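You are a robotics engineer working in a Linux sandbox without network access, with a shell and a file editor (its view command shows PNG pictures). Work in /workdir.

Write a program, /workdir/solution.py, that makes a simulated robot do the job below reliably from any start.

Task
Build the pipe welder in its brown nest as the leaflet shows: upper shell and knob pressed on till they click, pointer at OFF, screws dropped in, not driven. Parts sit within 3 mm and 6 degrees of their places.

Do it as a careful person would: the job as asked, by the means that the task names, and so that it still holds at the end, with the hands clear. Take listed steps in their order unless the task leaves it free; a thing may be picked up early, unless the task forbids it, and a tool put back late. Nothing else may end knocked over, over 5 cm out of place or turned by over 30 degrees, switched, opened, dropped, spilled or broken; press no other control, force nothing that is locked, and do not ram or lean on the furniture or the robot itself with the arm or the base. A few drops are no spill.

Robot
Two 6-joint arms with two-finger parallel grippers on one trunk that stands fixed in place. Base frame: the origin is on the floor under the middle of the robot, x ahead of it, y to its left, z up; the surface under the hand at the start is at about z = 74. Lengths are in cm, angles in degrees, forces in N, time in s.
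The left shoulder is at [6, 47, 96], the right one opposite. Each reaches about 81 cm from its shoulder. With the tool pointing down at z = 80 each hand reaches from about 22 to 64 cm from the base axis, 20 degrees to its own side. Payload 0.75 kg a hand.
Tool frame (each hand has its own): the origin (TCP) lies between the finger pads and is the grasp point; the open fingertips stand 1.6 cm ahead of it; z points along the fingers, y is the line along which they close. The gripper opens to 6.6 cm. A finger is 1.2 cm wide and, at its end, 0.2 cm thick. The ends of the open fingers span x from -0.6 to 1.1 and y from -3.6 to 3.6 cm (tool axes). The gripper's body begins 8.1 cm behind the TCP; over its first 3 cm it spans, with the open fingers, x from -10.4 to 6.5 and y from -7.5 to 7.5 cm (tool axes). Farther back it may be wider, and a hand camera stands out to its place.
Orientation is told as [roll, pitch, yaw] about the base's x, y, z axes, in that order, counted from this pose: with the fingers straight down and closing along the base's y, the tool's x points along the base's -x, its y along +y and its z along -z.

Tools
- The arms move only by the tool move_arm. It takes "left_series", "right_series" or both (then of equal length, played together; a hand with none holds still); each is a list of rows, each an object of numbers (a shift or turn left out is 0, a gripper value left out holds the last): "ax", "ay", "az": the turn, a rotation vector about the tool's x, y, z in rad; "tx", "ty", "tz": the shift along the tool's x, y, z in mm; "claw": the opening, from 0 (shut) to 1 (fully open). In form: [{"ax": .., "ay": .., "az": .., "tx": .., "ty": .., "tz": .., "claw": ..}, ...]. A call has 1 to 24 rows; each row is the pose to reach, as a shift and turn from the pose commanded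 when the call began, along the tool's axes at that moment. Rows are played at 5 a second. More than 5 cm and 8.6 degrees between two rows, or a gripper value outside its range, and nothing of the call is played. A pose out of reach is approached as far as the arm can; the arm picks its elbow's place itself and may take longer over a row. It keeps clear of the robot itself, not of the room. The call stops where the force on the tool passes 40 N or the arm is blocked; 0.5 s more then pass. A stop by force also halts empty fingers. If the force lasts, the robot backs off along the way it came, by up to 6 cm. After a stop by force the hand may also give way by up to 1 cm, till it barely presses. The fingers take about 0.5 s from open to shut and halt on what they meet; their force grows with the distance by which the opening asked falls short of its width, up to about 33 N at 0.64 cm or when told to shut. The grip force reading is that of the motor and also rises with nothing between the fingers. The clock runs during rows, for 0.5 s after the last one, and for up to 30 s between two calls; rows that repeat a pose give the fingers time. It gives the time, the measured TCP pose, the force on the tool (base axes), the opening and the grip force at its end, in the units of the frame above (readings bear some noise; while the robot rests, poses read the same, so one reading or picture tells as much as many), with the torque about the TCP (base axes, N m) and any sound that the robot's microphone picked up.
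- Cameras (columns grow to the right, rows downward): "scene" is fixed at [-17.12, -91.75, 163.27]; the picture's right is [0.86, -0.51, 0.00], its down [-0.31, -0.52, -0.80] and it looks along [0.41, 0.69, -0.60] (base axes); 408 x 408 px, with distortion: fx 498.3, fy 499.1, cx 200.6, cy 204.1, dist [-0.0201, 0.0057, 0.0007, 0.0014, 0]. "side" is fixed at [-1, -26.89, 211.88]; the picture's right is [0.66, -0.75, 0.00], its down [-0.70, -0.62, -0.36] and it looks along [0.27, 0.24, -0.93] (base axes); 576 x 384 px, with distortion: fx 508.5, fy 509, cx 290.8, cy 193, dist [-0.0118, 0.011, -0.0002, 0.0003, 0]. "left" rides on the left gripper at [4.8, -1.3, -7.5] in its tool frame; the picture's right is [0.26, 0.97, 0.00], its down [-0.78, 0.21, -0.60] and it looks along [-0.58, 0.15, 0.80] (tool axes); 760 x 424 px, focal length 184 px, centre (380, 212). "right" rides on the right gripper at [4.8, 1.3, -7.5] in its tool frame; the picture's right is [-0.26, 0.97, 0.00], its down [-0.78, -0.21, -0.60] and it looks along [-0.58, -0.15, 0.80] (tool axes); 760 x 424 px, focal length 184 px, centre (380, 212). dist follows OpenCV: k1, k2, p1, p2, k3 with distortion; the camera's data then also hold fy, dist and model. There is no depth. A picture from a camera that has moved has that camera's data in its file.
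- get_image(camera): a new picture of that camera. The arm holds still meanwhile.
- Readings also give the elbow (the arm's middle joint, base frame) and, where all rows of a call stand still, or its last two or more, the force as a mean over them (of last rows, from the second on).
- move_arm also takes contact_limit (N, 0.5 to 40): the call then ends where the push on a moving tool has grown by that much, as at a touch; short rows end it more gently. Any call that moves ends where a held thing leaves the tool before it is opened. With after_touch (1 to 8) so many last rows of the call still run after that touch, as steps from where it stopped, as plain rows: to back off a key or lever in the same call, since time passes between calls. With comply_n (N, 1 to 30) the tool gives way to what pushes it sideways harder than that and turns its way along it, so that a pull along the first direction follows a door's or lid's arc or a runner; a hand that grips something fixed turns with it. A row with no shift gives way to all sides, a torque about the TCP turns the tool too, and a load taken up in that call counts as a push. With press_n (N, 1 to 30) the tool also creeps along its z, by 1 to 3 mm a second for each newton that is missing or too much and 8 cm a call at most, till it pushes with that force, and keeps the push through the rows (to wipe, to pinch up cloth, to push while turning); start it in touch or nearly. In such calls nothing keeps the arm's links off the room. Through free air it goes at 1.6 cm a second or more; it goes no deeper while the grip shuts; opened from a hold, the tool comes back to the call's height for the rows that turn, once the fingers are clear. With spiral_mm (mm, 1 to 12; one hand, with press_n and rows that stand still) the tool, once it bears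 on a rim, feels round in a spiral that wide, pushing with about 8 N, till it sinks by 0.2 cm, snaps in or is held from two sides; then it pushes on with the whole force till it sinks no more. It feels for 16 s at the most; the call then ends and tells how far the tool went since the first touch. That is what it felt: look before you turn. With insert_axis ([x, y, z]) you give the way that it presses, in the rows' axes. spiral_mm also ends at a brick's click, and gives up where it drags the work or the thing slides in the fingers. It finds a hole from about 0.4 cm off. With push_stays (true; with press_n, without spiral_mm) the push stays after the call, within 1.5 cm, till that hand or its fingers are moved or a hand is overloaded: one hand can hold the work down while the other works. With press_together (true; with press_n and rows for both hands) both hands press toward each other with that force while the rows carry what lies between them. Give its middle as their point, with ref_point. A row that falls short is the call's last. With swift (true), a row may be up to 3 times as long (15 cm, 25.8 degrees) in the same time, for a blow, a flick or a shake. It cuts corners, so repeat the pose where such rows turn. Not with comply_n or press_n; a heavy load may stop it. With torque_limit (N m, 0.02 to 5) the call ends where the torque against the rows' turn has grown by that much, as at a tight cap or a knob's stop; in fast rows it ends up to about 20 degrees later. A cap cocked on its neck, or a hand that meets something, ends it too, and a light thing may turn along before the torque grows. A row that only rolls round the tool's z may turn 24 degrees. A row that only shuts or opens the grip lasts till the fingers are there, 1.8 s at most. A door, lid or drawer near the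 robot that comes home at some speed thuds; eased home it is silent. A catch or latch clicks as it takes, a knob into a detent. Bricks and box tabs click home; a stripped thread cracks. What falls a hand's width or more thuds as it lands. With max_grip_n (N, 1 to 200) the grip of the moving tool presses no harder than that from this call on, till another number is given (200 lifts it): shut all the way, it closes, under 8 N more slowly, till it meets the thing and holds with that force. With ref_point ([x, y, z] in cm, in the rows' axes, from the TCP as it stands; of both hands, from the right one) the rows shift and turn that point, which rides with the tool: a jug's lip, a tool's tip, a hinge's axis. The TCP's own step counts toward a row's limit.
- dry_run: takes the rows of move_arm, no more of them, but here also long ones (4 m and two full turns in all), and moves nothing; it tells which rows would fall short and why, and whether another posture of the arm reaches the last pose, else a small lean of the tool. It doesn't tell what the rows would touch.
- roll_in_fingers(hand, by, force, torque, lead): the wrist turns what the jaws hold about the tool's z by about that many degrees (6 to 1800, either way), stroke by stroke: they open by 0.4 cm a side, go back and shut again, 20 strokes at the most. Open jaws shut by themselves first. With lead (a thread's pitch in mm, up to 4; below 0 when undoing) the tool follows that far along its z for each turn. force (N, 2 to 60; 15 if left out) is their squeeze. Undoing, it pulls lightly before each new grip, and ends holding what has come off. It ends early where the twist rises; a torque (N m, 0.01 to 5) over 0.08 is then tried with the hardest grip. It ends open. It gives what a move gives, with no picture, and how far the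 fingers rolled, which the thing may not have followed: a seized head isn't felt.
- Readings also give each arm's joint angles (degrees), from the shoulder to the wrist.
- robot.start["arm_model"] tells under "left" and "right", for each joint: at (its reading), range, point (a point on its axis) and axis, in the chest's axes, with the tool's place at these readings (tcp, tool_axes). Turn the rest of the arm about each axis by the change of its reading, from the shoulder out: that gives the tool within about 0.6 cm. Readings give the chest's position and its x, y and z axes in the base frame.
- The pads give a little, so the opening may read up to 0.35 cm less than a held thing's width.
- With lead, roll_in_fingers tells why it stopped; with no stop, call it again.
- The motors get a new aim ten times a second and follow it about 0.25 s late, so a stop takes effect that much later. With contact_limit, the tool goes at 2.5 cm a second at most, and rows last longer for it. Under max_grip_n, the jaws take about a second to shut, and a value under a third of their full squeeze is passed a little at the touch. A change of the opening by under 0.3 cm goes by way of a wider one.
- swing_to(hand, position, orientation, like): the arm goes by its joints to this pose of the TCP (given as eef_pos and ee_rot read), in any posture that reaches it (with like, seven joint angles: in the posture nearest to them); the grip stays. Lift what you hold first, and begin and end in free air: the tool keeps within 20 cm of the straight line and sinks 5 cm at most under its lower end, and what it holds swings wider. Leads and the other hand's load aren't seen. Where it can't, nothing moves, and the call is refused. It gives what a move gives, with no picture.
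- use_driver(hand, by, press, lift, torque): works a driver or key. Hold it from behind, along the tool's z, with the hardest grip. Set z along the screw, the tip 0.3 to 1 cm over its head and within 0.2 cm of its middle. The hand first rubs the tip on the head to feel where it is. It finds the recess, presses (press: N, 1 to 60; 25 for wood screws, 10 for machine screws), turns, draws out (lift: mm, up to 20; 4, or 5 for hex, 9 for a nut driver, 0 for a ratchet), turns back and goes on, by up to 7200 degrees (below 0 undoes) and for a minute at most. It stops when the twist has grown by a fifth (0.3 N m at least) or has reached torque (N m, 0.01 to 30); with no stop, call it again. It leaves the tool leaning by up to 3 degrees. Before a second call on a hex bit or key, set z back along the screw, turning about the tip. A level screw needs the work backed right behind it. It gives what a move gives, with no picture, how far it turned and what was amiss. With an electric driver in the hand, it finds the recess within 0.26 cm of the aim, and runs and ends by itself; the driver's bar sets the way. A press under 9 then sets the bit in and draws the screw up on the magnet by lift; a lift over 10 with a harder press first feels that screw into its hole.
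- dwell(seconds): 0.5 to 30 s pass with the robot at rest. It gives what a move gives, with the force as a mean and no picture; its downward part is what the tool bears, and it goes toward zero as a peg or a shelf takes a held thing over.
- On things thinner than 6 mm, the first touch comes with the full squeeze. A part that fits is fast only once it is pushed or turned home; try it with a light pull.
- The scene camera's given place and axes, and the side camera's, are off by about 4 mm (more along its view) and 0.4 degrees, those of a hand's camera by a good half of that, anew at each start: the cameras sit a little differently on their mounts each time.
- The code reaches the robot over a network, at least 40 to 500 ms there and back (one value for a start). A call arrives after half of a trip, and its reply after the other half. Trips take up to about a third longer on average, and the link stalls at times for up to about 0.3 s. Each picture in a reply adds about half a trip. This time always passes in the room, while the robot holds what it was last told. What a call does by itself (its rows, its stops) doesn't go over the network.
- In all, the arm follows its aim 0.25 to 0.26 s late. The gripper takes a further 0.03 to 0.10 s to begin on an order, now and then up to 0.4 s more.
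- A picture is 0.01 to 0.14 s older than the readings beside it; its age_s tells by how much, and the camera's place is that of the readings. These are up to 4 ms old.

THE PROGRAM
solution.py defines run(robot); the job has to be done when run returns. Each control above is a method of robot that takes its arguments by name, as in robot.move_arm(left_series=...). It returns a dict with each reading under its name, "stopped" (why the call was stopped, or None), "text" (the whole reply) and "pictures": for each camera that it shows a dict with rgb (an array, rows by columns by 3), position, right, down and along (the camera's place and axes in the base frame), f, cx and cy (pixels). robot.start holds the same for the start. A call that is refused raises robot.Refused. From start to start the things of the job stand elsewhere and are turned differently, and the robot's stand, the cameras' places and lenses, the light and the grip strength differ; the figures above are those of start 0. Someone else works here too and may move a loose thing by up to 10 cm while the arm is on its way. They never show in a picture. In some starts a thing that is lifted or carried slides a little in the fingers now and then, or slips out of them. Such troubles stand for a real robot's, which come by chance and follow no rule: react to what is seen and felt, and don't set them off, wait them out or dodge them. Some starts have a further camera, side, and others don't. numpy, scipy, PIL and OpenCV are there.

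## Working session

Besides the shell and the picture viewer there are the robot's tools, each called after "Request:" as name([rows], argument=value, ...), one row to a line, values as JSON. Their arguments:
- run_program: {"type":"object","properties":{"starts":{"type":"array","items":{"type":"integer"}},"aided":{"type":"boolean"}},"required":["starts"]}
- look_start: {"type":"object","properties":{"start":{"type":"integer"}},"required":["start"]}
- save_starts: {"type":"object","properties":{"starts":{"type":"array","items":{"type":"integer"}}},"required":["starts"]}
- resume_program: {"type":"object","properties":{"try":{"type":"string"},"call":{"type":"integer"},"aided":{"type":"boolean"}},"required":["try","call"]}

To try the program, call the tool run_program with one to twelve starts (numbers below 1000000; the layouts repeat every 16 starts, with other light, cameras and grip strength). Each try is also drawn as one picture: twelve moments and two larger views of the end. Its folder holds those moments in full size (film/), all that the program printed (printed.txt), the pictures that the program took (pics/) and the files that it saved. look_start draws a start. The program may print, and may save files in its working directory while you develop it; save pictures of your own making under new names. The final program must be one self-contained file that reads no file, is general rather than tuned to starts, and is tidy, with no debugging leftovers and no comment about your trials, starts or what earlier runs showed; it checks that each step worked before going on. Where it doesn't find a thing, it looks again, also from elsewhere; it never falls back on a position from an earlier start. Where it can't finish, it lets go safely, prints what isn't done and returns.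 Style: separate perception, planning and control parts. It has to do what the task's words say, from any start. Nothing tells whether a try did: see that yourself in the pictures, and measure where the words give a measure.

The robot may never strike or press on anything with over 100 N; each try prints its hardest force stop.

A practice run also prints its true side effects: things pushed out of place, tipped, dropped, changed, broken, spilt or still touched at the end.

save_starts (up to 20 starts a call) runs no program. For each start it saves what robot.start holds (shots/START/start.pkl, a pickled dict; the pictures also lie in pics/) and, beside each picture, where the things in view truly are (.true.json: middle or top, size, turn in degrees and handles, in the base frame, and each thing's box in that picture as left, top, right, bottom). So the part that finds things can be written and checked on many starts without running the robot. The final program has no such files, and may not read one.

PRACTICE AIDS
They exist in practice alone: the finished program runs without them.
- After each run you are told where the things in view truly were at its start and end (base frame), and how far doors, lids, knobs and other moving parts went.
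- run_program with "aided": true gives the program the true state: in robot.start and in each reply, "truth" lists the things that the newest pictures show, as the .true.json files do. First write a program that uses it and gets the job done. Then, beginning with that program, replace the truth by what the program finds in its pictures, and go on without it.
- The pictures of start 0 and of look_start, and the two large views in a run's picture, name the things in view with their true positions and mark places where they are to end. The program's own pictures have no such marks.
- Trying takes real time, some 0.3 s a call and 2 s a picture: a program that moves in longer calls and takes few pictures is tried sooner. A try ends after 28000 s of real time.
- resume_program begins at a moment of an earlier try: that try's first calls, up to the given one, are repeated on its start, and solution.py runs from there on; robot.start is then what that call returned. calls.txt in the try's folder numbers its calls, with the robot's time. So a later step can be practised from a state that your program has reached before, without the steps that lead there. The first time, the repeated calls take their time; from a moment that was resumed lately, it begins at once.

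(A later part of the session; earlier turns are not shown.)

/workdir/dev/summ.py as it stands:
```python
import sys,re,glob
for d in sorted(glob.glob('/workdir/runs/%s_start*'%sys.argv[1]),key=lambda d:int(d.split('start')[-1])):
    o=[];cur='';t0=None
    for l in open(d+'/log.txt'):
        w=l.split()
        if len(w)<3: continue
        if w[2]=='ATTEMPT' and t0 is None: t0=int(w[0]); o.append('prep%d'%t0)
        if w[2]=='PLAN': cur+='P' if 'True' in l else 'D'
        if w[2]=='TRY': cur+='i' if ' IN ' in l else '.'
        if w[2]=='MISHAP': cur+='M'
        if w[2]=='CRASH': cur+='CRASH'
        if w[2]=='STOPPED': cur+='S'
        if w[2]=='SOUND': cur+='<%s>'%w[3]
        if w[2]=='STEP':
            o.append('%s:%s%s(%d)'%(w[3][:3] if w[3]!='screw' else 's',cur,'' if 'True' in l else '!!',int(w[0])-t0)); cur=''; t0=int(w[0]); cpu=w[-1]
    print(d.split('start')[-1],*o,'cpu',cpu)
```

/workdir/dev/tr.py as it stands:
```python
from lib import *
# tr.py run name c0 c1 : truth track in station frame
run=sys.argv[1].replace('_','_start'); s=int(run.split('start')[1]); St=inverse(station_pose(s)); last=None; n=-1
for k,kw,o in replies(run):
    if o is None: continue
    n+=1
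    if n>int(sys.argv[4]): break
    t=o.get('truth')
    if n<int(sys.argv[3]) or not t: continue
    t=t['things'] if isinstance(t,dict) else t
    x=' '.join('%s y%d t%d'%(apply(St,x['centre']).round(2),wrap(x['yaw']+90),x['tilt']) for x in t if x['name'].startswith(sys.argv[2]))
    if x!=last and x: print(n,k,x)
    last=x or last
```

```bash
cd /workdir; cat src/b_shapes.py; cat dev/lib.py
```

```text
# ======================================================================================
# Shapes: the fingers, the work station and the parts
# ======================================================================================

BLACK, DARK, WHITE, GREY = (35, 35, 37), (46, 46, 47), (245, 244, 240), (185, 186, 184)
BROWN, BENCH, STEEL = (142, 99, 79), (140, 160, 144), (195, 195, 195)
YELLOW, RED, GREEN = (248, 208, 35), (185, 65, 66), (65, 155, 90)
ORANGE, BLUE, BRASS = (230, 148, 70), (82, 122, 195), (192, 165, 92)

TIP_Z = 1.6
TIP_X = 0.35
FINGER_TAPER = 0.102
FINGER_SIDE = np.array([
    (-0.13, 1.585, 0.2), (-2.66, -5.35, 2.3), (-2.6, -7.05, 2.73), (1.87, -7.05, 2.73), (1.92, -5.92, 2.69),
    (2.384, -5.675, 2.69), (2.663, -5.291, 2.69), (2.73, -4.82, 2.69), (2.567, -4.374, 2.69), (2.15, -3.93, 2.6),
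    (1.86, -3.53, 2.48), (0.84, 1.605, 0.2)])


def fingers(gap):
    """Both fingers in the tool's frame. They taper, so that their tips stand closest together."""
    side, outer = FINGER_SIDE[:, :2], gap / 2 + FINGER_SIDE[:, 2]
    inner = gap / 2 + FINGER_TAPER * (TIP_Z - side[:, 1])
    pair = loft([(side, -outer), (side, -inner)], BLACK) + loft([(side, inner), (side, outer)], BLACK)
    return pair.moved(turn("x", 90))


BENCH_Z = 74.0
BENCH_NEAR_EDGE = 17.3
BENCH_EDGE = -19.0
NEST = (-17.5, 17.5, -7.5, 7.5, 1.0)
RACK = (-10.5, 10.5, 11.7, 15.32, 0.4)
TRAY = (21.0, 40.0, 0.5, 17.52, 0.6)
REST = (-40.0, -21.0, 0.5, 7.52, 0.6)
PINS = [(3.41, 5.97), (9.81, 4.95), (11.01, 0.51), (5.98, -3.2), (0.76, -3.2), (3.5, -5.92)]


def plate(bounds, colour, screw_colour):
    x0, x1, y0, y1, top = bounds
    edge = rectangle(x0, x1, y0, y1)
    layers = [(0.14, 0), (0.042, 0.042), (0, 0.14), (0, top - 0.14), (0.042, top - 0.042), (0.14, top)]
    heads = [decal(circle(x, y, 0.4, 10), top + 0.05, screw_colour)
             for x in (x0 + 0.8, x1 - 0.8) for y in (y0 + 0.8, y1 - 0.8)]
    return join([loft([(inset(edge, depth), z) for depth, z in layers], colour)] + heads)


def station_shape():
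    """The fixed plates. Their frame lies on the bench under the nest: x along it, y toward the rack."""
    pin = lathe([(0.4, 1.0), (0.4, 1.78), (0.23, 2.11)], GREY, 10)
    holder = lathe([(0.6, 0.6), (0.6, 1.5)], (205, 205, 202), 12)
    return join([plate(NEST, BROWN, STEEL), plate(RACK, BROWN, STEEL), plate(REST, BROWN, STEEL),
                 plate(TRAY, (217, 220, 218), (130, 130, 130)),
                 decal(rectangle(-4.52, -0.98, 0.79, 4.83), 1.07, WHITE),
                 block(-12.5, -10.5, 1.61, 4.0, 1.0, 2.05, WHITE), block(-36.7, -34.7, 2.8, 5.2, 0.6, 1.63, WHITE),
                 block(-8.25, 8.25, 12.82, 14.23, 0.4, 1.68, BROWN),
                 block(34.75, 35.25, 12.44, 15.96, 0.6, 1.36, (170, 170, 170))]
                + [pin.at(x, y) for x, y in PINS] + [holder.at(x, 3.5) for x in (23.6, 28.2)])


STATION = station_shape()
PLATES = join([block(*bounds[:4], 0, bounds[4], colour) for bounds, colour in (
    (NEST, BROWN), (RACK, BROWN), (REST, BROWN), (TRAY, (217, 220, 218)))])
BENCH_TOP = join([decal(rectangle(x0, x1, -19.8, 50), -0.01, colour) for x0, x1, colour in (
    (-70, 43, BENCH), (43, 43.8, (60, 50, 40)), (43.8, 50, (179, 159, 124)))])
LEAFLET_SLOPE = 63.5
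LEAFLET = block(-21, 21, 0, 29.7, -0.3, 0, WHITE).moved(turn("x", LEAFLET_SLOPE))
LEAFLET_ROOM = join([block(-21.7, 21.7, 0.48 * z - 0.7, 20, z, z + 1, WHITE) for z in range(28)])

SHELL_EDGE = np.array([(-7.04, 5.55), (-7.04, -4.62), (-6.64, -5.39), (-2.78, -5.51), (-2.65, -0.56), (-2.1, 0.45),
                       (-1.24, 0.98), (6.29, 0.97), (6.94, 1.25), (6.97, 3.66), (5.82, 4.42), (-1.8, 4.55),
                       (-2.64, 5.47)])
NOTCHES = {0: (1, 4.11, 1.51), 8: (1, 1.69, 3.28), 10: (0, 4.15, 2.56)}
SCREW_HOLES = [(-4.735, 4.935), (-5.17, 0.16), (-6.26, -4.875), (-3.362, -4.995), (5.24, 3.445)]
FLOOR = 0.3
PLAIN_TOP = (-3.8, 2.7, 3.8)
LABEL = decal(rectangle(-0.72, 3.86, 1.05, 2.63), 1.92, (95, 93, 90))


def shell_wall(layers, notch_z):
    """A shell's wall through (inset, height) layers; its notches reach from the rim to notch_z."""
    points, notched = [], []
    for number, (start, end) in enumerate(zip(SHELL_EDGE, np.roll(SHELL_EDGE, -1, 0))):
        points.append(start)
        notched.append([False])
        if number in NOTCHES:
            axis, *marks = NOTCHES[number]
            points += [start + (end - start) * (mark - start[axis]) / (end[axis] - start[axis]) for mark in marks]
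            notched += [[False, True], [True, False]]
    repeats, cut = [len(marks) for marks in notched], np.concatenate(notched)
    return loft([(np.repeat(inset(np.array(points), depth), repeats, 0), np.where(cut & rim, notch_z, z))
                 for depth, z, rim in layers], YELLOW, caps=False)


def lower_shell_shape():
    top, hole = 1.89, (70, 45, 15)
    wall = shell_wall([(0.83, 0, False), (0.25, 0.25, False), (0, 0.83, False), (0, top, True), (0.24, top, True),
                       (0.24, 0.83, False), (0.42, 0.42, False), (0.83, FLOOR, False)], 1.2)
    boss = lathe([(0.365, FLOOR), (0.365, 1.86)], YELLOW, 12) + decal(circle(0, 0, 0.085, 6), 1.86, hole)
    sockets = [join([lathe([(0.485, FLOOR), (0.485, 0.79)], YELLOW), decal(circle(0, 0, 0.485), 0.79, colour),
                     decal(circle(0, 0, 0.3, 12), 0.794, YELLOW), decal(circle(0, 0, 0.24, 12), 0.798, hole)]
                    ).at(-3.92, y) for y, colour in ((2.15, RED), (3.48, GREEN))]
    pockets = [fence(rectangle(*box), inset(rectangle(*box), 0.14), FLOOR, z, YELLOW) for box, z in (
        ((-6.13, -3.78, -3.95, -0.6), 1.09), ((-1.62, 0.34, 1.42, 3.98), 1.0), ((0.62, 1.78, 1.62, 3.78), 1.0))]
    ribs = [block(2.46, 4.24, 3.34, 3.64, FLOOR, 1.2, YELLOW), block(5.84, 6.14, 1.6, 3.39, FLOOR, 1.2, YELLOW)]
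    post = prism(np.array([(-0.395, -1.84), (0.395, -1.84), (0.395, -1.1), (0.14, -1.1), (0.14, -1.63),
                           (-0.14, -1.63), (-0.14, -1.1), (-0.395, -1.1)]), FLOOR, 1.49, YELLOW)
    posts = [post.moved(flat_pose(-5.98, 2.81, 0, yaw)) for yaw in (0, 180)]
    return join([wall, decal(inset(SHELL_EDGE, 0.83), FLOOR - 0.004, YELLOW)] + sockets + pockets + ribs + posts
                + [boss.at(x, y) for x, y in SCREW_HOLES])


def upper_shell_shape():
    top, radius, hole = 1.91, 0.79, (60, 35, 12)
    rounding = [(inset(SHELL_EDGE, radius * (1 - np.cos(angle))), top - radius * (1 - np.sin(angle)))
                for angle in np.radians([0, 30, 60, 90])]
    return join([shell_wall([(0, 0, True), (0, top - radius, False)], 0.62), loft(rounding, YELLOW, caps=False),
                 decal(inset(SHELL_EDGE, radius), top - 0.004, YELLOW), LABEL,
                 decal(circle(-4.955, -2.78, 0.37, 12), top, hole)]
                + [decal(circle(*SCREW_HOLES[number], 0.185, 10), top, hole) for number in (1, 4)]
                + [lathe([(0.362, 1.2), (0.362, top + 0.01)], YELLOW, 12).at(*SCREW_HOLES[number])
                   for number in (0, 2, 3)])


def heater_shape():
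    half = [(1.6, 2.59), (-3.22, 2.59), (-8.0, 1.29), (-8.49, 0.69)]
    flange = prism(rectangle(-3.48, -0.05, -2.68, 2.68, 0.44), 6.48, 7.53, DARK).moved(turn("y", 90))
    return join([prism(np.array(half + [(x, -y) for x, y in half[::-1]]), 1.0, 2.56, STEEL), flange,
                 block(1.6, 6.48, -2.69, 2.69, 0, 3.48, (115, 142, 162)),
                 block(7.17, 7.84, -1.59, 1.59, 3.36, 3.51, STEEL),
                 block(7.53, 8.28, -1.2, 1.2, 1.1, 2.6, DARK), block(8.28, 8.53, -1.66, 1.66, 0.6, 2.99, DARK)]
                + [decal(circle(x, 0, 0.453, 12), 2.56, (65, 68, 67)) for x in (-7.31, -4.11, -0.72)]
                + [decal(rectangle(x - 0.076, x + 0.076, -1.48, 1.48), 3.48, (65, 85, 100)) for x in (4.1, 5.1, 6.1)])


def thermostat_shape():
    return join([block(-0.99, 0.99, -1.48, 1.48, 0, 0.26, STEEL), block(-0.95, 0.95, -1.43, 0.25, 0.26, 1.45, STEEL),
                 lathe([(0.3, 1.45), (0.3, 4.03), (0.2, 4.2)], BRASS, 12).at(0, -0.49),
                 lathe([(0.51, 0.26), (0.51, 1.39)], WHITE, 12).at(0, 0.915)]
                + [block(-0.92, 0.92, 0.66, 1.17, z - 0.04, z, (195, 140, 102)) for z in (0.68, 1.08)])


def necked_shape(back):
    """The body, neck and flange that the rocker switch and the mains inlet share."""
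    return join([block(0, 0.85, -0.94, 0.94, 0, 1.29, DARK), block(0.85, 1.25, -0.757, 0.757, 0, 1.29, DARK),
                 block(1.25, 1.48, -1.036, 1.036, 0, 1.5, DARK)]).at(back)


def inlet_shape():
    rings = [decal(circle(-0.7, y, radius, 12), 0.75 + 0.004 * layer, colour).moved(turn("y", 90))
             for y in (-0.404, 0.404)
             for layer, (radius, colour) in enumerate([(0.358, (130, 130, 130)), (0.248, DARK), (0.117, BRASS)])]
    return join([necked_shape(-0.73)] + rings)


def capacitor_shape():
    end = decal(rectangle(-0.2, 0.2, -0.61, 0.61), 0.98, (62, 92, 162))
    return join([block(-0.38, 0.38, -0.88, 0.88, -0.98, 0.98, BLUE), end, end.moved(turn("x", 180))]).at(0, 0, 0.98)


def indicator_shape(colour):
    return lathe([(0.12, 0), (0.21, 0.17), (0.21, 0.55), (0.333, 0.55), (0.333, 0.73), (0.21, 0.73), (0.21, 2.72),
                  (0.12, 2.89)], colour, 12)


SHAPES = {
    "lower shell": lower_shell_shape(),
    "red indicator": indicator_shape(RED),
    "green indicator": indicator_shape(GREEN),
    "lamp keeper": join([block(-0.6, 0.6, -1.3, 1.3, 0, 1.19, DARK, 0.21)]
                        + [decal(circle(0, y, 0.267, 12), 1.19, (18, 18, 18)) for y in (-0.67, 0.67)]),
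    "mica shield": block(-0.094, 0.094, -1.58, 1.58, 0, 2.79, (198, 182, 140)),
    "dial thermostat": thermostat_shape(),
    "shaft bush": fence(circle(0, 0, 0.7, 20), circle(0, 0, 0.335, 20), 0, 1.19, ORANGE),
    "terminal block": join([block(-0.786, 0.786, -1.09, 1.09, 0, 1.98, WHITE)]
                           + [decal(circle(x, y, 0.234, 10), 1.98, BRASS) for x in (-0.4, 0.4) for y in (-0.55, 0.55)]),
    "blue capacitor": capacitor_shape(),
    "rocker switch": necked_shape(-0.9) + block(0.58, 0.92, -0.74, 0.74, 0.27, 1.21, RED),
    "mains inlet": inlet_shape(),
    "heater unit": heater_shape(),
    "upper shell": upper_shell_shape(),
    "pointer knob": join([lathe([(1.3, 0), (1.3, 0.86), (1.22, 1.0)], DARK, 24),
                          block(-1.125, 1.125, -0.282, 0.282, 1.0, 1.6, DARK),
                          decal(rectangle(0.22, 1.1, -0.108, 0.108), 1.6, WHITE)]),
    "screw": lathe([(0.15, 0), (0.15, 2.5), (0.275, 2.5), (0.275, 2.62), (0.17, 2.72)], STEEL, 10),
}


class Kind:
    """What the leaflet says of a part, and how it can be held.

    seat: its place in the lower shell's frame. entry: the height over the seat at which it begins to go in.
    turns: how many turns about its axis look alike. grips: the fingertips' middle, the direction in which
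    they close (a yaw) and the width between them. spare: grips that serve only to set it down elsewhere.
    bite: where a grip's point lies from the fingertips, in the tool's axes. flips: whether both its ends are alike.
    home: its stand in the station's frame, if it has one. nose: the point that has to find the way in.
    slant: how far a part without a chamfer is tipped, so that one edge goes in first.
    drop: how far over its seat it may be let go. buttons: the points at which it is pressed till it clicks.
    crown: the point at which it is pressed if it sticks on the way down. weight: what the hand feels of it, in N.
    sure: the height over the seat at which it is surely in.
    """

    def __init__(self, shape, seat, entry, turns, grips, spare=(), home=None, nose=(0, 0, 0), slant=0.0, drop=0.0,
                 buttons=(), crown=None, bite=(0, 0, 0), flips=False, weight=0.0, sure=None):
        self.shape, self.seat, self.entry, self.turns = SHAPES[shape], flat_pose(*seat), entry, turns
        self.grips, self.spare, self.slant, self.drop, self.buttons = grips, list(spare), slant, drop, buttons
        self.crown, self.bite, self.flips, self.weight = crown, np.array(bite, float), flips, weight
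        self.home, self.nose = None if home is None else flat_pose(*home), np.array(nose, float)
        self.low, self.high = self.shape.corners().min(0), self.shape.corners().max(0)
        self.middle = (self.low + self.high) / 2
        self.radius = length(self.high - self.low) / 2
        self.footprint = 0.6 * np.sort(self.high - self.low)[1:].prod()
        self.big, self.screw, self.stem = self.radius > 4, shape == "screw", shape.endswith("indicator")
        self.sure, self.stands = sure or entry - 0.35, home is None
        self.skin = self.shape.skin(0.5 if self.big else 0.2)
        self.colours = self.shape.main_colours()

    def alike(self, flipped=False):
        """The turns after which the part looks the same; if flipped, also those that swap its ends."""
        turns = [turn("z", 360 * k / self.turns) for k in range(self.turns)]
        flip = pose(self.middle) @ turn("x", 180) @ pose(-self.middle)
        return turns + [flip @ other for other in turns if flipped and self.flips]

    def offset(self, place, other):
        """How a pose of the part lies from another: sideways, upward, and turned."""
        shift = apply(place, self.middle) - apply(other, self.middle)
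        return length(shift[:2]), shift[2], min(angle_between(place @ alike, other) for alike in self.alike(True))

    def sides(self):
        """The ways in which the part can lie, upright first, each with how many turns then look alike."""
        if self.big:
            return [(pose(), 1)]
        yaws = {1: (0, 90, 180, 270), 2: (0, 90)}.get(self.turns, (0,))
        return ([(pose(), self.turns)] + [(turn("x", 90) @ turn("z", yaw), 1) for yaw in yaws]
                + [(turn("x", 180), self.turns)] * (not self.flips))


ROUND = 24
SHELL_IN_NEST = flat_pose(8.245, 0.0, 1.04)
STEM_GRIP = [((0, 0, 1.95), 0, 0.42)]
KINDS = {
    "lower shell": Kind("lower shell", (0, 0, 0), 0.9, 1,
                        [((-0.2, 2.74, 1.0), 90, 3.55), ((-4.86, -1.6, 1.0), 0, 4.37)]),
    "red indicator": Kind("red indicator", (-3.92, 2.15, 0), 0.79, ROUND, STEM_GRIP, home=(28.2, 3.5, 0.8), drop=0.2),
    "green indicator": Kind("green indicator", (-3.92, 3.48, 0), 0.79, ROUND, STEM_GRIP, home=(23.6, 3.5, 0.8), drop=0.2),
    "lamp keeper": Kind("lamp keeper", (-3.92, 2.815, 0.83, 3), 2.0, 2, [((0, 0, 0.45), 0, 1.2)],
                        [((0, 0, 0.5), 90, 2.6)], drop=0.4),
    "mica shield": Kind("mica shield", (-5.98, 2.81, FLOOR), 1.12, 2, [((0, 0, 1.9), 0, 0.19)],
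                        [((0, 0, 1.6), 90, 3.16)], home=(34.95, 14.2, 0.6), slant=2.5, drop=0.1, flips=True),
    "dial thermostat": Kind("dial thermostat", (-4.955, -2.275, FLOOR), 0.76, 1, [((0, -0.5, 0.95), 0, 1.9)],
                            [((0, -0.49, 2.6), yaw, 0.6) for yaw in range(0, 180, 30)], slant=2.5),
    "shaft bush": Kind("shaft bush", (-4.955, -2.765, 1.8), 2.65, ROUND, [((0, 0, 0.45), 0, 1.4)], drop=1.2,
                       flips=True),
    "terminal block": Kind("terminal block", (-0.64, 2.7, FLOOR), 0.65, 2,
                           [((0, 0, 1.05), 0, 1.58), ((0, 0, 1.5), 90, 2.18)], slant=3, crown=(0, 0, 1.98)),
    "blue capacitor": Kind("blue capacitor", (1.2, 2.7, FLOOR), 0.67, 2,
                           [((0, 0, 1.3), 90, 1.76), ((0, 0, 1.45), 0, 0.76)], slant=4, flips=True,
                           crown=(0, 0, 1.96)),
    "rocker switch": Kind("rocker switch", (3.42, 4.22, 1.2, 90), 0.66, 1,
                          [((-0.5, 0, 0.8), 90, 1.88), ((-0.15, 0, 0.8), 0, 1.82)], crown=(0.1, 0, 1.29)),
    "mains inlet": Kind("mains inlet", (6.5, 2.485, 1.2), 0.66, 1,
                        [((0.01, 0, 0.6), 0, 1.48), ((-0.36, 0, 0.8), 90, 1.88)], crown=(0.2, 0, 1.29)),
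    "heater unit": Kind("heater unit", (-15.07, 2.78, 0.03), 1.26, 1, [((2.6, 0, 1.7), 90, 5.38)], nose=(8.4, 0, 0.6),
                        crown=(5.7, 0, 3.48), weight=2.0, sure=0.24),
    "upper shell": Kind("upper shell", (0, 0, 1.89), 0.8, 1,
                        [((-0.3, 2.74, 0.45), 90, 3.55), ((-4.86, -1.6, 0.45), 0, 4.37)], nose=(-2.5, 0.5, 0), drop=0.05,
                        buttons=[(-3.3, 1.8, 1.91), (0.5, 3.2, 1.91), (-4.9, -1.0, 1.91), (-5.2, 3.0, 1.91)]),
    "pointer knob": Kind("pointer knob", (-4.955, -2.775, 3.85), 0.65, 1, [((0, 0, 1.1), 90, 0.56)]
                         + [((0, 0, 0.35), yaw, 2.6) for yaw in (0, 45, 90, 135)], buttons=[(0, 0, 1.6)]),
}
KINDS.update({"screw %d" % (number + 1): Kind("screw", hole + (1.86,), 1.95, ROUND, [((0, 0, 2.56), 0, 0.55)],
                                              [((0, 0, 1.1), 0, 0.3), ((0, 0, 0.5), 0, 0.3)],
                                              home=(3.5 * (number - 2), 13.52, 0.4), drop=0.7, bite=(-0.25, 0, -0.55))
              for number, hole in enumerate(SCREW_HOLES)})
"""exec all src modules into one namespace"""
import os
os.environ.setdefault('OPENBLAS_NUM_THREADS','1')
import re,glob,pickle,sys,time,json
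for _f in sorted(glob.glob(os.environ.get('SRC','/workdir/src')+'/*.py')): exec(compile(open(_f).read(),_f,'exec'),globals())
np.set_printoptions(precision=3,suppress=True,linewidth=200)
def tile(ims,w):
    ims=list(ims)
    while len(ims)%w: ims.append(ims[0]*0)
    return np.vstack([np.hstack(ims[i:i+w]) for i in range(0,len(ims),w)])
def label(im,t,y=16): return cv2.putText(np.ascontiguousarray(im),str(t),(4,y),0,.5,(255,0,255),1,cv2.LINE_AA)
def save(im,f='a'): cv2.imwrite(f'/workdir/v/{f}.png',np.ascontiguousarray(im[...,::-1]))
def Kmat(v): return np.array([[v.focal[0],0,v.centre[0]],[0,v.focal[1],v.centre[1]],[0,0,1]])
def ortho(v,frame,x0,x1,y0,y1,z,S,grid=True):
    """plane z of frame; image right = +x, up = +y"""
    o=apply(frame,[x0,y1,z]); H=Kmat(v)@v.camera[:3,:3].T@np.c_[frame[:3,0]/S,-frame[:3,1]/S,o-v.eye]
    im=cv2.warpPerspective(v.rgb,H,(int((x1-x0)*S),int((y1-y0)*S)),flags=cv2.INTER_CUBIC|cv2.WARP_INVERSE_MAP)
    return gridded(im,x0,x1,y0,y1,S) if grid else im
def gridded(im,x0,x1,y0,y1,S):
    im=np.ascontiguousarray(im)
    for x in range(int(np.ceil(x0)),int(x1)+1):
        cv2.putText(im,str(x),(int((x-x0)*S)-5,12),0,.4,(255,0,255),1)
        for y in range(int(np.ceil(y0)),int(y1)+1): cv2.drawMarker(im,(int(round((x-x0)*S)),int(round((y1-y)*S))),(0,0,255),0,5)
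    for y in range(int(np.ceil(y0)),int(y1)+1): cv2.putText(im,str(y),(0,int((y1-y)*S)+4),0,.4,(255,0,255),1)
    return im
def crop(v,c,half,n,pts=(),gamma=1.0):
    """virtual camera aimed at c; pts = list of (world points, colour)"""
    a=np.asarray(c)-v.eye; D=length(a); a=a/D; r=unit(-v.camera[:3,0]+a*(a@v.camera[:3,0])); d=np.cross(a,r); f=n/2*D/half
    K=np.array([[f,0,n/2],[0,f,n/2],[0,0,1]]); B=np.c_[r,d,a]
    im=cv2.warpPerspective(v.rgb,Kmat(v)@v.camera[:3,:3].T@B@np.linalg.inv(K),(n,n),flags=cv2.INTER_CUBIC|cv2.WARP_INVERSE_MAP)
    if gamma!=1: im=(255*(im/255.)**gamma).astype(np.uint8)
    for P,col in pts:
        if not len(P): continue
        u=(np.asarray(P)-v.eye)@B@K.T; u=u[:,:2]/u[:,2:]
        for x,y in u:
            if 0<=x<n and 0<=y<n: cv2.circle(im,(int(x*16),int(y*16)),12,col,-1,cv2.LINE_AA,4)
    return im
def edgepts(v,solid,place,others=None,spacing=1.5): return apply(place,Outline(v,solid,place,others,spacing).points)
def overlay(v,items,s=2):
    im=cv2.resize(v.rgb,None,fx=s,fy=s,interpolation=cv2.INTER_CUBIC)
    for P,col in items:
        if len(P):
            for x,y in (v.project(P)+.5)*s-.5:
                if abs(x)<5000 and abs(y)<5000: cv2.circle(im,(int(x*16),int(y*16)),10,col,-1,cv2.LINE_AA,4)
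    return im[::-1,::-1].copy()
def truth(s):
    T={}
    for f in glob.glob(f'/workdir/shots/{s%16}/pics/*.true.json'):
        for t in json.load(open(f))['things']: T[t['name']]=t
    return T
def goff(s): return np.array(truth(s)['mica shield']['centre'])-[58.4,-33,76]
def startof(s): return pickle.load(open(f'/workdir/shots/{s}/start.pkl','rb'))
def rot_rpy(rpy): return Rotation.from_euler('xyz',rpy,degrees=True).as_matrix()@np.diag([-1.,1,-1])
def tool_of(r,h): return pose(r[h+'_eef_pos'],rot_rpy(r[h+'_ee_rot']))
def data012(s): return pickle.load(open(f'/workdir/runs/012_start{s}/data.pkl','rb'))
def zoom(im,x0,x1,y0,y1,S,gamma=1.,step=10):
    """raw pixel crop with tick labels"""
    c=cv2.resize(im[y0:y1,x0:x1],None,fx=S,fy=S,interpolation=cv2.INTER_CUBIC)
    c=np.ascontiguousarray((255*(c/255.)**gamma).astype(np.uint8))
    for x in range(-(-x0//step)*step,x1,step):
        cv2.putText(c,str(x),(int((x-x0+.5)*S)-10,10),0,.35,(255,0,255),1)
        for y in range(-(-y0//step)*step,y1,step): cv2.circle(c,(int((x-x0+.5)*S),int((y-y0+.5)*S)),1,(255,0,255),-1)
    for y in range(-(-y0//step)*step,y1,step): cv2.putText(c,str(y),(0,int((y-y0+.5)*S)+4),0,.35,(255,0,255),1)
    return c
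def mask_fingers(v,cam,gap,grow=3):
    t=View({'rgb':v.rgb,'f':v.focal[0],'cx':380,'cy':212,'right':[1,0,0],'down':[0,1,0],'along':[0,0,1],'position':[0,0,0]},cam)
    m=np.zeros(v.rgb.shape[:2],np.uint8)
    for q in t.project(fingers(gap).faces): cv2.fillConvexPoly(m,np.rint(q*8).astype(np.int32),1,8,3)
    m[362:]=1; v.hidden=cv2.dilate(m,np.ones((2*grow+1,2*grow+1),np.uint8))
def handeye(shots,h):
    """shots = [(pic,reading)] -> nominal, corrected camera-in-tool"""
    from fitter import Group,bundle
    cam=[inverse(tool_of(r,h))@View(p).camera for p,r in shots]
    c=pose(np.median([k[:3,3] for k in cam],0),nearest_rotation(sum(k[:3,:3] for k in cam))); items=[]
    for p,r in shots:
        gap=round(r[h+'_finger_gap'],2)
        if gap<.5: continue
        v=View(p,shifted(c,-c[:3,3])); v.hidden[335:]=1; items.append((v,gap))
    g=Group(pose(),belief([.2,.2,.45],.15,c),items)
    bundle(lambda P,a:fingers(a).at(*-c[:3,3]),{},[],[g],(25,18,12,8,4,2),6.,rim=True,verbose=False)
    return c,inverse(g.place@pose(-c[:3,3]))@shifted(c,-c[:3,3])
def station_pose(s): return flat_pose(*(goff(s)+[44.2,2,74]),-90)
def views(s,name=None):
    T,res=pickle.load(open(f'/tmp/views{s}.pkl','rb')); return [v for n,h,v in res if name is None or n.startswith(name)]
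def showfit(v,fit,s=1):
    p=apply(fit.place,fit.outline.points); return label(overlay(v,[(p[fit.weights<.4],(255,0,0)),(p[fit.weights>=.4],(0,0,255))],s),'%.2f %d'%(fit.support,fit.count))
def best_views(V,c,n,maxd=30,elev=(0,90)):
    L=[]
    for v in V:
        d=np.asarray(c)-v.eye; e=np.degrees(np.arcsin(-unit(d)[2]))
        if v.local(c)[2]>2 and v.usable(v.project(c)+np.array([[0,0],[12,0],[-12,0],[0,12],[0,-12]])).all() and length(d)<maxd and elev[0]<=e<=elev[1]: L.append((length(d)*unit(v.local(c))[2],v))
    L.sort(key=lambda x:x[0]); return [v for _,v in L[:n]]
def scan_truth(s):
    T=pickle.load(open(f'/tmp/views{s}.pkl','rb'))[0]; return T if isinstance(T,dict) else {t['name']:t for t in T}
def part_pose(s,name):
    t=truth(s)[name]; return flat_pose(t['centre'][0],t['centre'][1],t['foot_top_z'][0],t['yaw'])
def median_ortho(V,F,x0,x1,y0,y1,z,S,minel=40):
    acc=0;W=0
    xs,ys=np.meshgrid(x0+np.arange(int((x1-x0)*S))/S,y1-np.arange(int((y1-y0)*S))/S); P=apply(F,np.stack([xs,ys,0*xs+z],-1))
    for v in V:
        px=v.project(P); d=P-v.eye; D=np.linalg.norm(d,axis=-1); el=-d[...,2]/D
        w=(v.usable(px)&(v.local(P)[...,2]>1))*(el**2/D*10)**8
        im=cv2.remap(v.rgb,px.astype(np.float32),None,cv2.INTER_CUBIC).astype(float); acc=acc+im*w[...,None]; W=W+w
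    return gridded((acc/np.maximum(W,1e-30)[...,None]).clip(0,255).astype(np.uint8),x0,x1,y0,y1,S)
def true_place(t,name):
    """pose from a truth entry (tilt direction unknown -> flat)"""
    k=KINDS[name]; p=flat_pose(*t['centre'],t['yaw'])
    return p@pose([0,0,-t['size'][2]/2])
def true_scene(s):
    sc=Scene(station_pose(s)); T=truth(s)
    for n in KINDS:
        if n in T and KINDS[n].home is None: sc.places[n]=true_place(T[n],n)
    if 'leaflet' in T: t=T['leaflet']; sc.leaflet=flat_pose(*t['centre'][:2],74,t['yaw'])@pose([0,-9.65,0])
    return sc
class FakeRobot:
    def __init__(s,k): s.start=startof(k)
LOG={'f':None,'n':0,'robot':None,'pics':True}
def _fmt(a):
    if isinstance(a,np.ndarray):
        if a.shape==(6,): return '[%s|%s]'%(' '.join('%.1f'%(10*x) for x in a[:3]),' '.join('%.1f'%np.degrees(x) for x in a[3:]))
        return '['+' '.join('%.2f'%x for x in a.ravel())+']'
    return '%.2f'%a if isinstance(a,float) else str(a)
def state(L): return "(%.1f %.1f %.1f F%.0f)" % (*(10 * about_z(np.pi / 2) @ (-L.miss() - L.kind.entry * UP)), L.arm.force[2])
class _P(pickle.Pickler):
    def persistent_id(s,o): return 'robot' if isinstance(o,(Spy,Replay)) else None
class _U(pickle.Unpickler):
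    def persistent_load(s,p): return s.robot
def load_snapshot(f,robot):
    Arm.droop=0.0; Grasp.opening=0.9
    u=_U(open(f,'rb')); u.robot=robot; return u.load()
def note(*a,view=None,fit=None,screw=None,snapshot=None,found=None):
    LOG["found"]=found or LOG.get("found")
    if LOG['f'] is None: LOG['f']=open('log.txt','w')
    tag=''; im=None
    if snapshot is not None and LOG.get('record'):
        os.makedirs('snaps',exist_ok=True); _P(open('snaps/%04d.pkl'%LOG.get('calls',0),'wb')).dump(snapshot)
    if fit is not None and fit.count and LOG['pics']: im=fitpics(fit)[-1]
    if screw is not None and LOG['pics']:
        S=screw; im=crop(S.views[-1],apply(S.place,[0,0,1.1]),2.0,360,[([apply(S.place,S.HEAD)+S.head@S.axes,S.place[:3,3]+S.end@S.axes],(255,0,0))],.8)
    if im is not None:
        LOG['n']+=1; tag='#%d'%LOG['n']; os.makedirs('fits',exist_ok=True); cv2.imwrite('fits/%03d.jpg'%LOG['n'],label(im,tag+' '+' '.join(map(_fmt,a[:3])))[...,::-1])
    print('%d c%d'%(LOG.get('clock',0),LOG.get('calls',0)),*map(_fmt,a),tag,file=LOG['f'],flush=True)
class Spy:
    """robot wrapper that keeps the clock and the truth, and records the replies"""
    def __init__(s,r): s.r=r; s.start=r.start; s.Refused=r.Refused; s.truth={}; s.all=[]; s.rec=open('replies.pkl','wb'); pickle.dump(('start',{},dict(r.start)),s.rec); LOG['record']=True
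    def __getattr__(s,k):
        f=getattr(s.r,k)
        def g(*a,**kw):
            try: o=f(*a,**kw)
            except s.Refused as e:
                note('REFUSED',k,str(e)[:200]); pickle.dump((k,kw,None),s.rec); raise
            pickle.dump((k,kw,dict(o)),s.rec); s.rec.flush(); digest(s,o)
            return o
        return g
def digest(s,o):
    LOG['calls']=LOG.get('calls',0)+1; LOG['clock']=o.get('clock',LOG.get('clock',0))
    if o.get('truth'):
        t=o['truth']; s.all=t['things'] if isinstance(t,dict) else t; s.truth={x['name']:x for x in s.all}
    if o.get('stopped'): note('STOPPED',o['stopped'][:110])
    if o.get('heard'): note('SOUND',o['heard'])
def replies(run):
    f=open('/workdir/runs/%s/replies.pkl'%run,'rb')
    while True:
        try: yield pickle.load(f)
        except (EOFError,pickle.UnpicklingError): return
class Replay:
    """plays a run's recorded replies from a call on"""
    class Refused(Exception): pass
    def __init__(s,run,call=0):
        s.it=replies(run); s.start=next(s.it)[2]; s.truth={}; s.all=[]; n=0
        while n<call: n+=next(s.it)[2] is not None
        LOG['calls']=call
    def __getattr__(s,k):
        if k.startswith('_'): raise AttributeError(k)
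        def g(*a,**kw):
            kk,_,o=next(s.it)
            if kk!=k: raise SystemExit('replay diverged at %d: %s for %s'%(LOG['calls'],k,kk))
            if o is None: raise s.Refused()
            digest(s,o); return o
        return g
def restore(run,call):
    R=Replay(run,call); w,name=load_snapshot('/workdir/runs/%s/snaps/%04d.pkl'%(run,call),R); return R,w,name
def said(arm): return ' / '.join(l for l in arm.reply['text'].split('\n') if not l.startswith(('left_','right_','clock','chest','left joints','right joints')))
def dev_robot(robot):
    s=int(re.findall(r'start(\d+)',os.getcwd())[-1]); R=LOG['robot']=Spy(robot); dev_fill(R,s); return s,R
def dev_truth(R,sc,n,s):
    M=sc.station@inverse(station_pose(s)); seat=inverse(M)@sc.seat(n)
    t=R.truth.get(n) or (min((x for x in R.all if x['name']=='shell screw'),key=lambda x:length(x['centre']-apply(seat,KINDS[n].middle)),default=None) if n[:5]=='screw' else None)
    if t: note('TRUTH',n,apply(inverse(seat),t['centre'])-KINDS[n].middle,'yaw',round(wrap(t['yaw']-yaw_of(seat),360/KINDS[n].turns)),'tilt',t['tilt'])
def dev_fill(R,s):
    """a resumed run's start lacks pictures and arm model"""
    R.start=st=dict(R.start); st['pictures']=dict(st.get('pictures') or {})
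    for h in ('left','right'):
        if h not in st['pictures']: st['pictures'][h]=R.get_image(camera=h)['pictures'][h]
    for k in ('arm_model','chest position'):
        if k not in st: st[k]=startof(s%16)[k]

def fitpics(fit,n=360,dots=True):
    o=[];k=0
    for v,ol in fit.outlines:
        if len(ol)<6: continue
        p=apply(fit.place,ol.points); w=fit.weights[k:k+len(ol)]; k+=len(ol); c=(p.min(0)+p.max(0))/2
        o.append(crop(v,c,max(2.2,length(p.max(0)-p.min(0))*.6),n,[(p[w<.4],(255,0,0)),(p[w>=.4],(0,255,255))] if dots else [],.8))
    return o
def loadviews(f):
    o=[]
    for d in pickle.load(open(f,'rb')): v=View.__new__(View); v.__dict__=d; o.append(v)
    return o
def survey_of(s):
    """views, estimated station, map from true base frame to the program's"""
    st=pickle.load(open('/tmp/st%d.pkl'%s,'rb')); return loadviews('/tmp/sv%d.pkl'%s),st,st@inverse(station_pose(s))
```

```bash
cd /workdir; python dev/summ.py 032 | cut -c1-220 | grep -i "screw\|start\|==" | head -90; cat /tmp/tr.py; cat /tmp/tt.py
```

```text
import sys; sys.path.insert(0,'/workdir/dev')
from lib import *
run,a,b=sys.argv[1].replace('_','_start'),int(sys.argv[2]),int(sys.argv[3]); n=-1
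for k,kw,o in replies(run):
    if o is None: continue
    n+=1
    if a<=n<=b:
        h=[x[:-7] for x in kw if x.endswith('_series')]; h=h[0] if h else kw.get('camera') or kw.get('hand')
        t=o.get('truth'); t=t['things'] if isinstance(t,dict) else t or []
        if h+'_eef_pos' not in o: print(n,k); continue
        T=tool_of(o,h); tip=apply(T,TIP); S=sorted([x for x in t if x['name']=='shell screw'],key=lambda x:length(x['centre']-tip))[:1]
        print(n,k[:4],'%.1f'%o['clock'],tip.round(2),'gap',o[h+'_finger_gap'],'grip',o[h+'_grip_force'],'F',o[h+'_contact_force'],[(x['centre'],x['tilt']) for x in S],(o.get('stopped') or '')[:30])
    if n>b: break
import sys; sys.path.insert(0,'/workdir/dev')
from lib import *
# for each screw TRY in a run: believed touch vs true screw position (shell frame)
import collections
res=[]
for run in sys.argv[1:]:
    s=int(run.split('_')[1]); d='/workdir/runs/%s/'%run.replace('_','_start')
    tr={int(m[1]):m for m in re.findall(r'(\d+) c(\d+) TRY (screw \d) (\w+) \[(\S+) (\S+)\] \((\S+) (\S+) (\S+) F',open(d+'log.txt').read())}
    n=-1; shell=None
    for k,kw,o in replies(run.replace('_','_start')):
        if o is None: continue
        n+=1
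        t=o.get('truth'); t=t['things'] if isinstance(t,dict) else t or []
        for x in t:
            if x['name']=='upper shell': shell=x
        if n in tr:
            m=tr[n]; h=[x[:-7] for x in kw if x.endswith('_series')][0]; T=tool_of(o,h); tip=apply(T,TIP)
            S=sorted([x for x in t if x['name']=='shell screw'],key=lambda x:length(x['centre']-tip))[:1]
            hole=apply(station_pose(s)@SHELL_IN_NEST@KINDS[m[2]].seat,[0,0,0])
            if S: print(run,n,m[2],m[3],h,'believed',m[4],m[5],'end',m[7],-float(m[6]),m[8],'true centre-hole',(10*(S[0]['centre']-hole)).round(1),'tilt',S[0]['tilt'],'shell',shell['centre'],shell['yaw'])
```

```bash
cd /workdir; cat src/g_arm.py
```

```text
FULL_GAP = 6.6
TIP = np.array([TIP_X, 0.0, TIP_Z])


class Mishap(Exception):
    """A step can't go on as planned."""


class Arm:
    """Moves a hand to true poses, allowing for the sag and the friction of its joints.

    droop: how far a load draws the hand down. trim: how far past a goal it has to aim at the place where it is.
    """

    def __init__(self, robot, side, sounds):
        self.robot, self.side, self.sounds = robot, side, sounds
        self.chain = Chain(robot.start["arm_model"][side], robot.start["chest position"])
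        self.calibration = Calibration(self.chain)
        self._take(robot.start)
        self.camera = HandCamera(robot.start["pictures"][side], self.read_pose, self.calibration)
        self.heading = np.zeros(6)
        self.droop, self.trim = 0.0, np.zeros(3)
        self.aim, self.aim_lost = self._command(self.joints, self.heading), True

    def _take(self, reply):
        angles = Rotation.from_euler("xyz", reply[self.side + "_ee_rot"], degrees=True)
        self.read_pose = pose(reply[self.side + "_eef_pos"], angles.as_matrix()) @ DOWN
        self.joints = self.chain.solve(self.read_pose)
        self.gap = reply[self.side + "_finger_gap"]
        self.force, self.grip = np.array(reply[self.side + "_contact_force"]), reply[self.side + "_grip_force"]
        self.reply = reply
        self.sounds += re.findall("snap|pop", str(reply.get("heard", "")))

    @property
    def tool(self):
        return self.calibration.tool(self.joints)

    def _slack(self, joints):
        """How far each joint sags from its command, and how far friction holds it to either side of that."""
        tool, points, _ = self.chain.frames(joints)
        outward = about_z(np.radians(joints[0]))[:, 0]
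        elbow, wrist, hand = (np.array([points[2], points[3], tool[:3, 3]]) - points[0]) @ outward / 50
        sag = np.array([0, 0.38 * elbow + 0.66 * wrist + 0.33 * hand, 1.0 * (wrist - elbow) + 0.2 * (hand - elbow),
                        0, 0.6 * (hand - wrist) - 0.12, 0])
        return sag, np.array([0.17, 0.3, 0.25, 0.15, 0.28, 0.2]) + 0.45 * np.abs(sag)

    def _command(self, joints, heading):
        """The pose to command so that joints moving with a heading (-1 to 1 each) come to these angles."""
        sag, friction = self._slack(joints)
        return shifted(self.chain.forward(joints - sag + heading * friction), self.droop * UP)

    def _send(self, aims, gap=None, **options):
        """Plays commanded poses."""
        steps, last = [], self.aim
        for aim in aims:
            count = int(max(length(aim[:3, 3] - last[:3, 3]) / 4.8, angle_between(last, aim) / 8.3)) + 1
            steps += [blend(last, aim, (k + 1) / count) for k in range(count)]
            last = aim
        for first in range(0, len(steps), 24):
            rows = []
            for aim in steps[first:first + 24]:
                step = inverse(self.aim) @ aim
                rows.append(dict(zip(("tx", "ty", "tz", "ax", "ay", "az"),
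                                     np.r_[10 * step[:3, 3], spin_vector(step)].tolist())))
                if gap is not None:
                    rows[-1]["claw"] = float(np.clip(gap / FULL_GAP, 0, 1))
            try:
                self._take(self.robot.move_arm(**{self.side + "_series": rows}, **options))
            except self.robot.Refused as refusal:
                raise Mishap(str(refusal)) from None
            self.aim = aim
            self.aim_lost |= "out of reach" in self.reply["text"]
            if self.reply["stopped"]:
                self.heading, self.droop, self.trim = np.zeros(6), 0.0, np.zeros(3)
                self.aim, self.aim_lost = self.read_pose, True
                raise Mishap(self.reply["stopped"])
        if "out of reach" in self.reply["text"]:
            reached = self._command(self.joints, np.zeros(6))
            if length(reached[:3, 3] - self.aim[:3, 3]) > 1.2:
                self.aim = reached

    def _follow(self, path, gap=None, **options):
        """Leads the joints through a list of angles."""
        aims, last = [], self.joints
        for joints in path:
            self.heading = np.clip(self.heading + (joints - last) / 0.15, -1, 1)
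            aims.append(self._command(joints, self.heading))
            last = joints
        self._send(aims, gap, **options)

    def _line(self, start, end, step):
        """The joints along a straight line of the tool; it slows down toward its end."""
        count = int(max(length(end[:3, 3] - start[:3, 3]) / step, angle_between(start, end) / 6)) + 1
        shares = np.r_[np.arange(1, count), count - 0.35, count] / count
        return [self.calibration.joints(blend(start, end, share)) for share in shares]

    def glide(self, *tools, step=2.0, gap=None, **options):
        """Moves in straight lines through tool poses, by about step cm in a row."""
        path, last = [], self.tool
        for tool in tools:
            path += self._line(last, tool, step)
            last = tool
        self._follow(path, gap, **options)

    def _swing(self, start, end):
        """The joints along the way that turns them all evenly."""
        samples = [self.chain.forward(start + (end - start) * share) for share in np.linspace(0, 1, 9)]
        count = int(sum(max(length(b[:3, 3] - a[:3, 3]) / 4.0, angle_between(a, b) / 7.5)
                        for a, b in zip(samples, samples[1:]))) + 1
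        return [start + (end - start) * share for share in np.r_[0.4, np.arange(1, count), count - 0.35, count] / count]

    def travel(self, tool, gap=None, cruise=0.0):
        """Moves through free air to a tool pose, crossing over with the fingertips no lower than a height."""
        if self.aim_lost:
            self.find_aim()
        self.droop, self.trim = 0.0, np.zeros(3)
        start = self.tool
        rise, over = (shifted(end, max(0.0, cruise - apply(end, TIP)[2]) * UP) for end in (start, tool))
        path = self._line(start, rise, 2.5)[:-2] + [self.calibration.joints(rise)]
        path += self._swing(path[-1], self.calibration.joints(over))
        if over[2, 3] > tool[2, 3] + 0.01:
            path += self._line(over, tool, 2.5)
        self._follow(path, gap)
        droop = tool[2, 3] - self.tool[2, 3]
        if self.aim_lost:
            self.find_aim()
        elif droop > 0.2:
            self.droop = min(droop, 1.0)

    def find_aim(self):
        """Gives the arm a known command again. The hand has to be in free air."""
        aim = self._command(self.joints, np.zeros(6))
        angles = Rotation.from_matrix((aim @ DOWN)[:3, :3]).as_euler("xyz", degrees=True)
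        try:
            self._take(self.robot.swing_to(hand=self.side, position=aim[:3, 3].tolist(), orientation=angles.tolist(),
                                           like=self.reply[self.side + "_joint angles"]))
            self.aim, self.aim_lost = aim, False
        except self.robot.Refused:
            pass

    def push(self, *shifts, gap=None, **options):
        """Shifts the command as it stands by each of some vectors in turn, one in a row."""
        self._send([shifted(self.aim, shift) for shift in shifts], gap, **options)

    def _swept(self, shift, point):
        """The command that shifts a point of the tool: sideways by the wrist alone, up or down by the arm."""
        wrist = apply(self.aim, [0, 0, -self.chain.hand])
        lever = apply(self.aim, point) - wrist
        return pose(wrist + shift * UP, spin(np.cross(UP, shift) / lever[2])) @ pose(-wrist) @ self.aim

    def sweep(self, *shifts):
        """Takes the fingertips to each of some offsets in turn."""
        self._send([self._swept(shift, TIP) for shift in shifts])

    def lead(self, point, goal, stride, force, loose=0.0):
        """Takes a point of the tool straight up or down to a goal in short steps, steering it back onto that line.

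        It stops where a force resists it, and isn't steered over the last stretch, as long as loose.
        Returns where the point last was without that force.
        """
        free, waits = apply(self.tool, point), 0
        sign = np.sign(goal[2] - free[2])
        for step in range(16):
            miss = goal - apply(self.tool, point)
            if -sign * self.force[2] > force or sign * miss[2] < 0.06:
                break
            free, steered = goal - miss, sign * miss[2] - loose
            aside = miss * [1, 1, 0] * (steered > 0)
            if length(aside) > (0.09 if steered < 0.25 else 0.22) and waits < 4:
                waits += 1
            else:
                aside = aside + sign * (stride * UP - 0.04 * self.axes_at(self.tool)[0] * (steered > 0))
            self._send([self._swept(aside, point)])
        return free

    def rise(self, height, gap=None):
        """Lifts the hand straight up, gently at first."""
        start = self.tool
        lifts = [lift for lift in (0.15, 0.35, 0.6, 1.0, 1.6, 2.4, 3.5, 5.0, 7.0) if lift < height] + [height]
        self._follow([self.calibration.joints(shifted(start, lift * UP)) for lift in lifts], gap)

    def sink(self, depth, step=0.12):
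        """Lowers the command of a hand that last moved down."""
        count = int(abs(depth) / step) + 1
        self.push(*[-UP * depth * (k + 1) / count for k in range(count)])

    def relax(self):
        """Stops pressing on what the hand touches, and creeping on, without lifting it."""
        eased = self._command(self.joints, np.zeros(6))
        share = min(1.0, (0.6 + 0.055 * max(self.force[2], 0)) / max(eased[2, 3] - self.aim[2, 3], 0.1))
        self.heading = self.heading * (1 - share)
        self._send([blend(self.aim, eased, share)])

    def axes_at(self, tool):
        """Outward from the shoulder, sideways and up, as rows."""
        return about_z(np.radians(self.chain.bearing(tool[:3, 3]))).T

    def home_in(self, tool, point=TIP, across=0.08, along=0.12, tries=4, gap=None, clear=0.0):
        """Brings a point of the tool to its place in a pose, always arriving from the same side.

        clear lengthens the straight way down. Returns what is left of the way.
        """
        outward, sideways, _ = self.axes_at(tool)
        side = sideways * (-1 if self.side == "right" else 1)
        for attempt in range(tries):
            goal = shifted(tool, self.trim)
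            run_up = shifted(goal, (0.9 + clear) * UP - 0.35 * outward + 0.35 * side)
            path = self._line(self.tool, run_up, 1.5)[:-1]
            path[-1] = self.calibration.joints(run_up)
            path += [self.calibration.joints(shifted(goal, lift * UP + short * (side - outward)))
                     for lift, short in ((0.8 + clear, 0.1), (0.65 + clear, 0), (0.35 + clear / 3, 0), (0.12, 0), (0, 0))]
            self._follow(path, gap)
            miss = apply(tool, point) - apply(self.tool, point)
            if self.force[2] > 5.5:
                self.trim = self.trim + max(miss[2], 0.15) * UP
            elif length(miss[:2]) < across and abs(miss[2]) < along:
                break
            else:
                self.trim = self.trim + np.clip(miss, -1, 1) / (1 + 0.55 * attempt)
        return miss

    def set_gap(self, gap, **options):
        self._send([self.aim], gap, **options)

    def close(self, gap, gently):
        """Grips. A gentle start lets the part settle between the fingers."""
        for options in [{"max_grip_n": 7}, {"max_grip_n": 200}] if gently else [{}]:
            self.set_gap(gap, **options)

    def look(self):
        """A view from the hand's camera."""
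        reply = self.robot.get_image(camera=self.side)
        self.sounds += re.findall("snap|pop", str(reply.get("heard", "")))
        picture = reply["pictures"][self.side]
        return picture, self.camera.view(picture, self.gap)
```

```bash
cd /workdir; for s in 56 57 58 59 60 61 62 63 64 65 66 67; do echo "== $s"; grep -a "PLAN screw\|TRY screw\|MISHAP\|jammed" runs/032_start$s/log.txt | awk '/PLAN screw 5/{f=1} {print}' | sed -n '/PLAN screw 1/,$p' | sed '/PLAN screw 5/,$d' | awk '{ if ($3=="PLAN") printf "\n%s %s %s %s lean %s: ", $2, $5,$6,$7,$8; else if ($3=="TRY") printf "%s ", $6; else if ($3=="jammed") printf "J "; else {$1="";$2="";$3=""; printf "[%s] ", $0} }'; echo; done
```

```text
== 56

c607 1 right 0.55 lean 16: [   the fingers don't get round the screw 1] 
c622 1 right 0.55 lean 16: [   the fingers don't get round the screw 1] 
c639 1 right 0.55 lean 16: IN 
c677 2 right 0.55 lean 16: no IN 
c727 3 right 0.55 lean 16: [   the fingers don't get round the screw 3] 
c739 3 right 0.55 lean 16: no no no no no no no no no no no no IN no IN [   stopped in row 3 (right hand): the held thing left the tool; the commanded pose is now the measured one] IN IN [   the screw 3 doesn't go in] IN 
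c1026 4 right 0.55 lean 16: no no IN 
== 57

c578 1 right 0.55 lean 16: no no no no no IN 
c680 2 right 0.55 lean 16: IN 
c717 3 right 0.55 lean 16: no no IN 
c776 4 right 0.55 lean 16: IN 
== 58

c562 1 left 0.55 lean 24: IN 
c598 2 left 0.55 lean 24: no no IN 
c654 3 left 0.55 lean 32: J J [   stopped in row 2 (left hand): the held thing left the tool; the commanded pose is now the measured one] 
c681 3 left 0.55 lean 32: [   stopped in row 3 (left hand): the force on the tool passed its limit at 40 N (the readings are from after the stop); the commanded pose is now the measured one] 
c699 3 left 0.55 lean 32: [   stopped in row 1 (left hand): the held thing left the tool; the commanded pose is now the measured one] 
c720 3 left 0.55 lean 32: no IN [   stopped in row 3 (left hand): the held thing left the tool; the commanded pose is now the measured one] 
c772 4 right 0.55 lean 32: IN 
== 59

c696 1 right 0.55 lean 24: no IN 
c743 2 right 0.55 lean 16: IN 
c780 3 right 0.55 lean 16: IN 
c816 4 right 0.55 lean 16: IN 
== 60

c684 1 right 0.55 lean 32: no IN 
c731 2 right 0.55 lean 24: IN 
c768 3 right 0.55 lean 16: no no IN 
c827 4 right 0.55 lean 16: IN 
== 61

c788 1 left 0.55 lean 16: IN 
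c827 2 left 0.55 lean 16: J J [   stopped in row 6 (left hand): the held thing left the tool; the commanded pose is now the measured one] 
c853 2 left 0.55 lean 16: [   the screw 2 isn't where it was] 
c863 2 left 0.55 lean 16: [   the screw 2 isn't where it was] 
c872 2 left 0.55 lean 32: [   the screw 2 isn't where it was] 
c881 2 left 0.55 lean 16: [   the screw 2 isn't where it was] 
c890 2 left 0.55 lean 32: [   the screw 2 isn't where it was] 
c899 2 left 0.55 lean 0: [   the screw 2 isn't where it was] 
c904 3 left 0.55 lean 16: IN 
c942 4 left 0.55 lean 16: IN 
== 62

c543 1 left 0.55 lean 24: no IN 
c594 2 left 0.55 lean 24: no IN 
c643 3 right 0.55 lean 16: [   the fingers don't get round the screw 3] 
c658 3 right 0.55 lean 16: IN 
c691 4 right 0.55 lean 16: IN 
== 63

c539 1 left 0.55 lean 24: no [   stopped in row 4 (left hand): the held thing left the tool; the commanded pose is now the measured one] 
c591 1 right 0.30 lean 90: [   the screw 1 isn't where it was] 
c600 1 right 0.55 lean 90: [   the screw 1 isn't where it was] 
c608 1 right 0.30 lean 90: [   the screw 1 isn't where it was] 
c616 1 right 0.30 lean 90: [   the screw 1 isn't where it was] 
c624 1 right 0.55 lean 90: [   the screw 1 isn't where it was] 
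c632 1 right 0.55 lean 90: [   the screw 1 isn't where it was] 
c637 2 left 0.55 lean 24: IN 
c673 3 left 0.55 lean 32: IN 
c713 4 right 0.55 lean 32: no IN 
== 64

c560 1 left 0.55 lean 24: IN 
c599 2 left 0.55 lean 24: IN 
c635 3 left 0.55 lean 32: IN 
c673 4 right 0.55 lean 32: IN 
== 65

c594 1 left 0.55 lean 24: no IN 
c645 2 left 0.55 lean 24: IN 
c678 3 right 0.55 lean 16: IN 
c714 4 right 0.55 lean 16: IN 
== 66

c680 1 left 0.55 lean 24: no no IN 
c739 2 left 0.55 lean 24: no IN 
c786 3 right 0.55 lean 16: no no IN 
c852 4 right 0.55 lean 16: IN 
== 67

c548 1 left 0.55 lean 16: IN 
c583 2 left 0.55 lean 16: IN 
c616 3 left 0.55 lean 16: IN 
c652 4 left 0.55 lean 16: no no IN 
```

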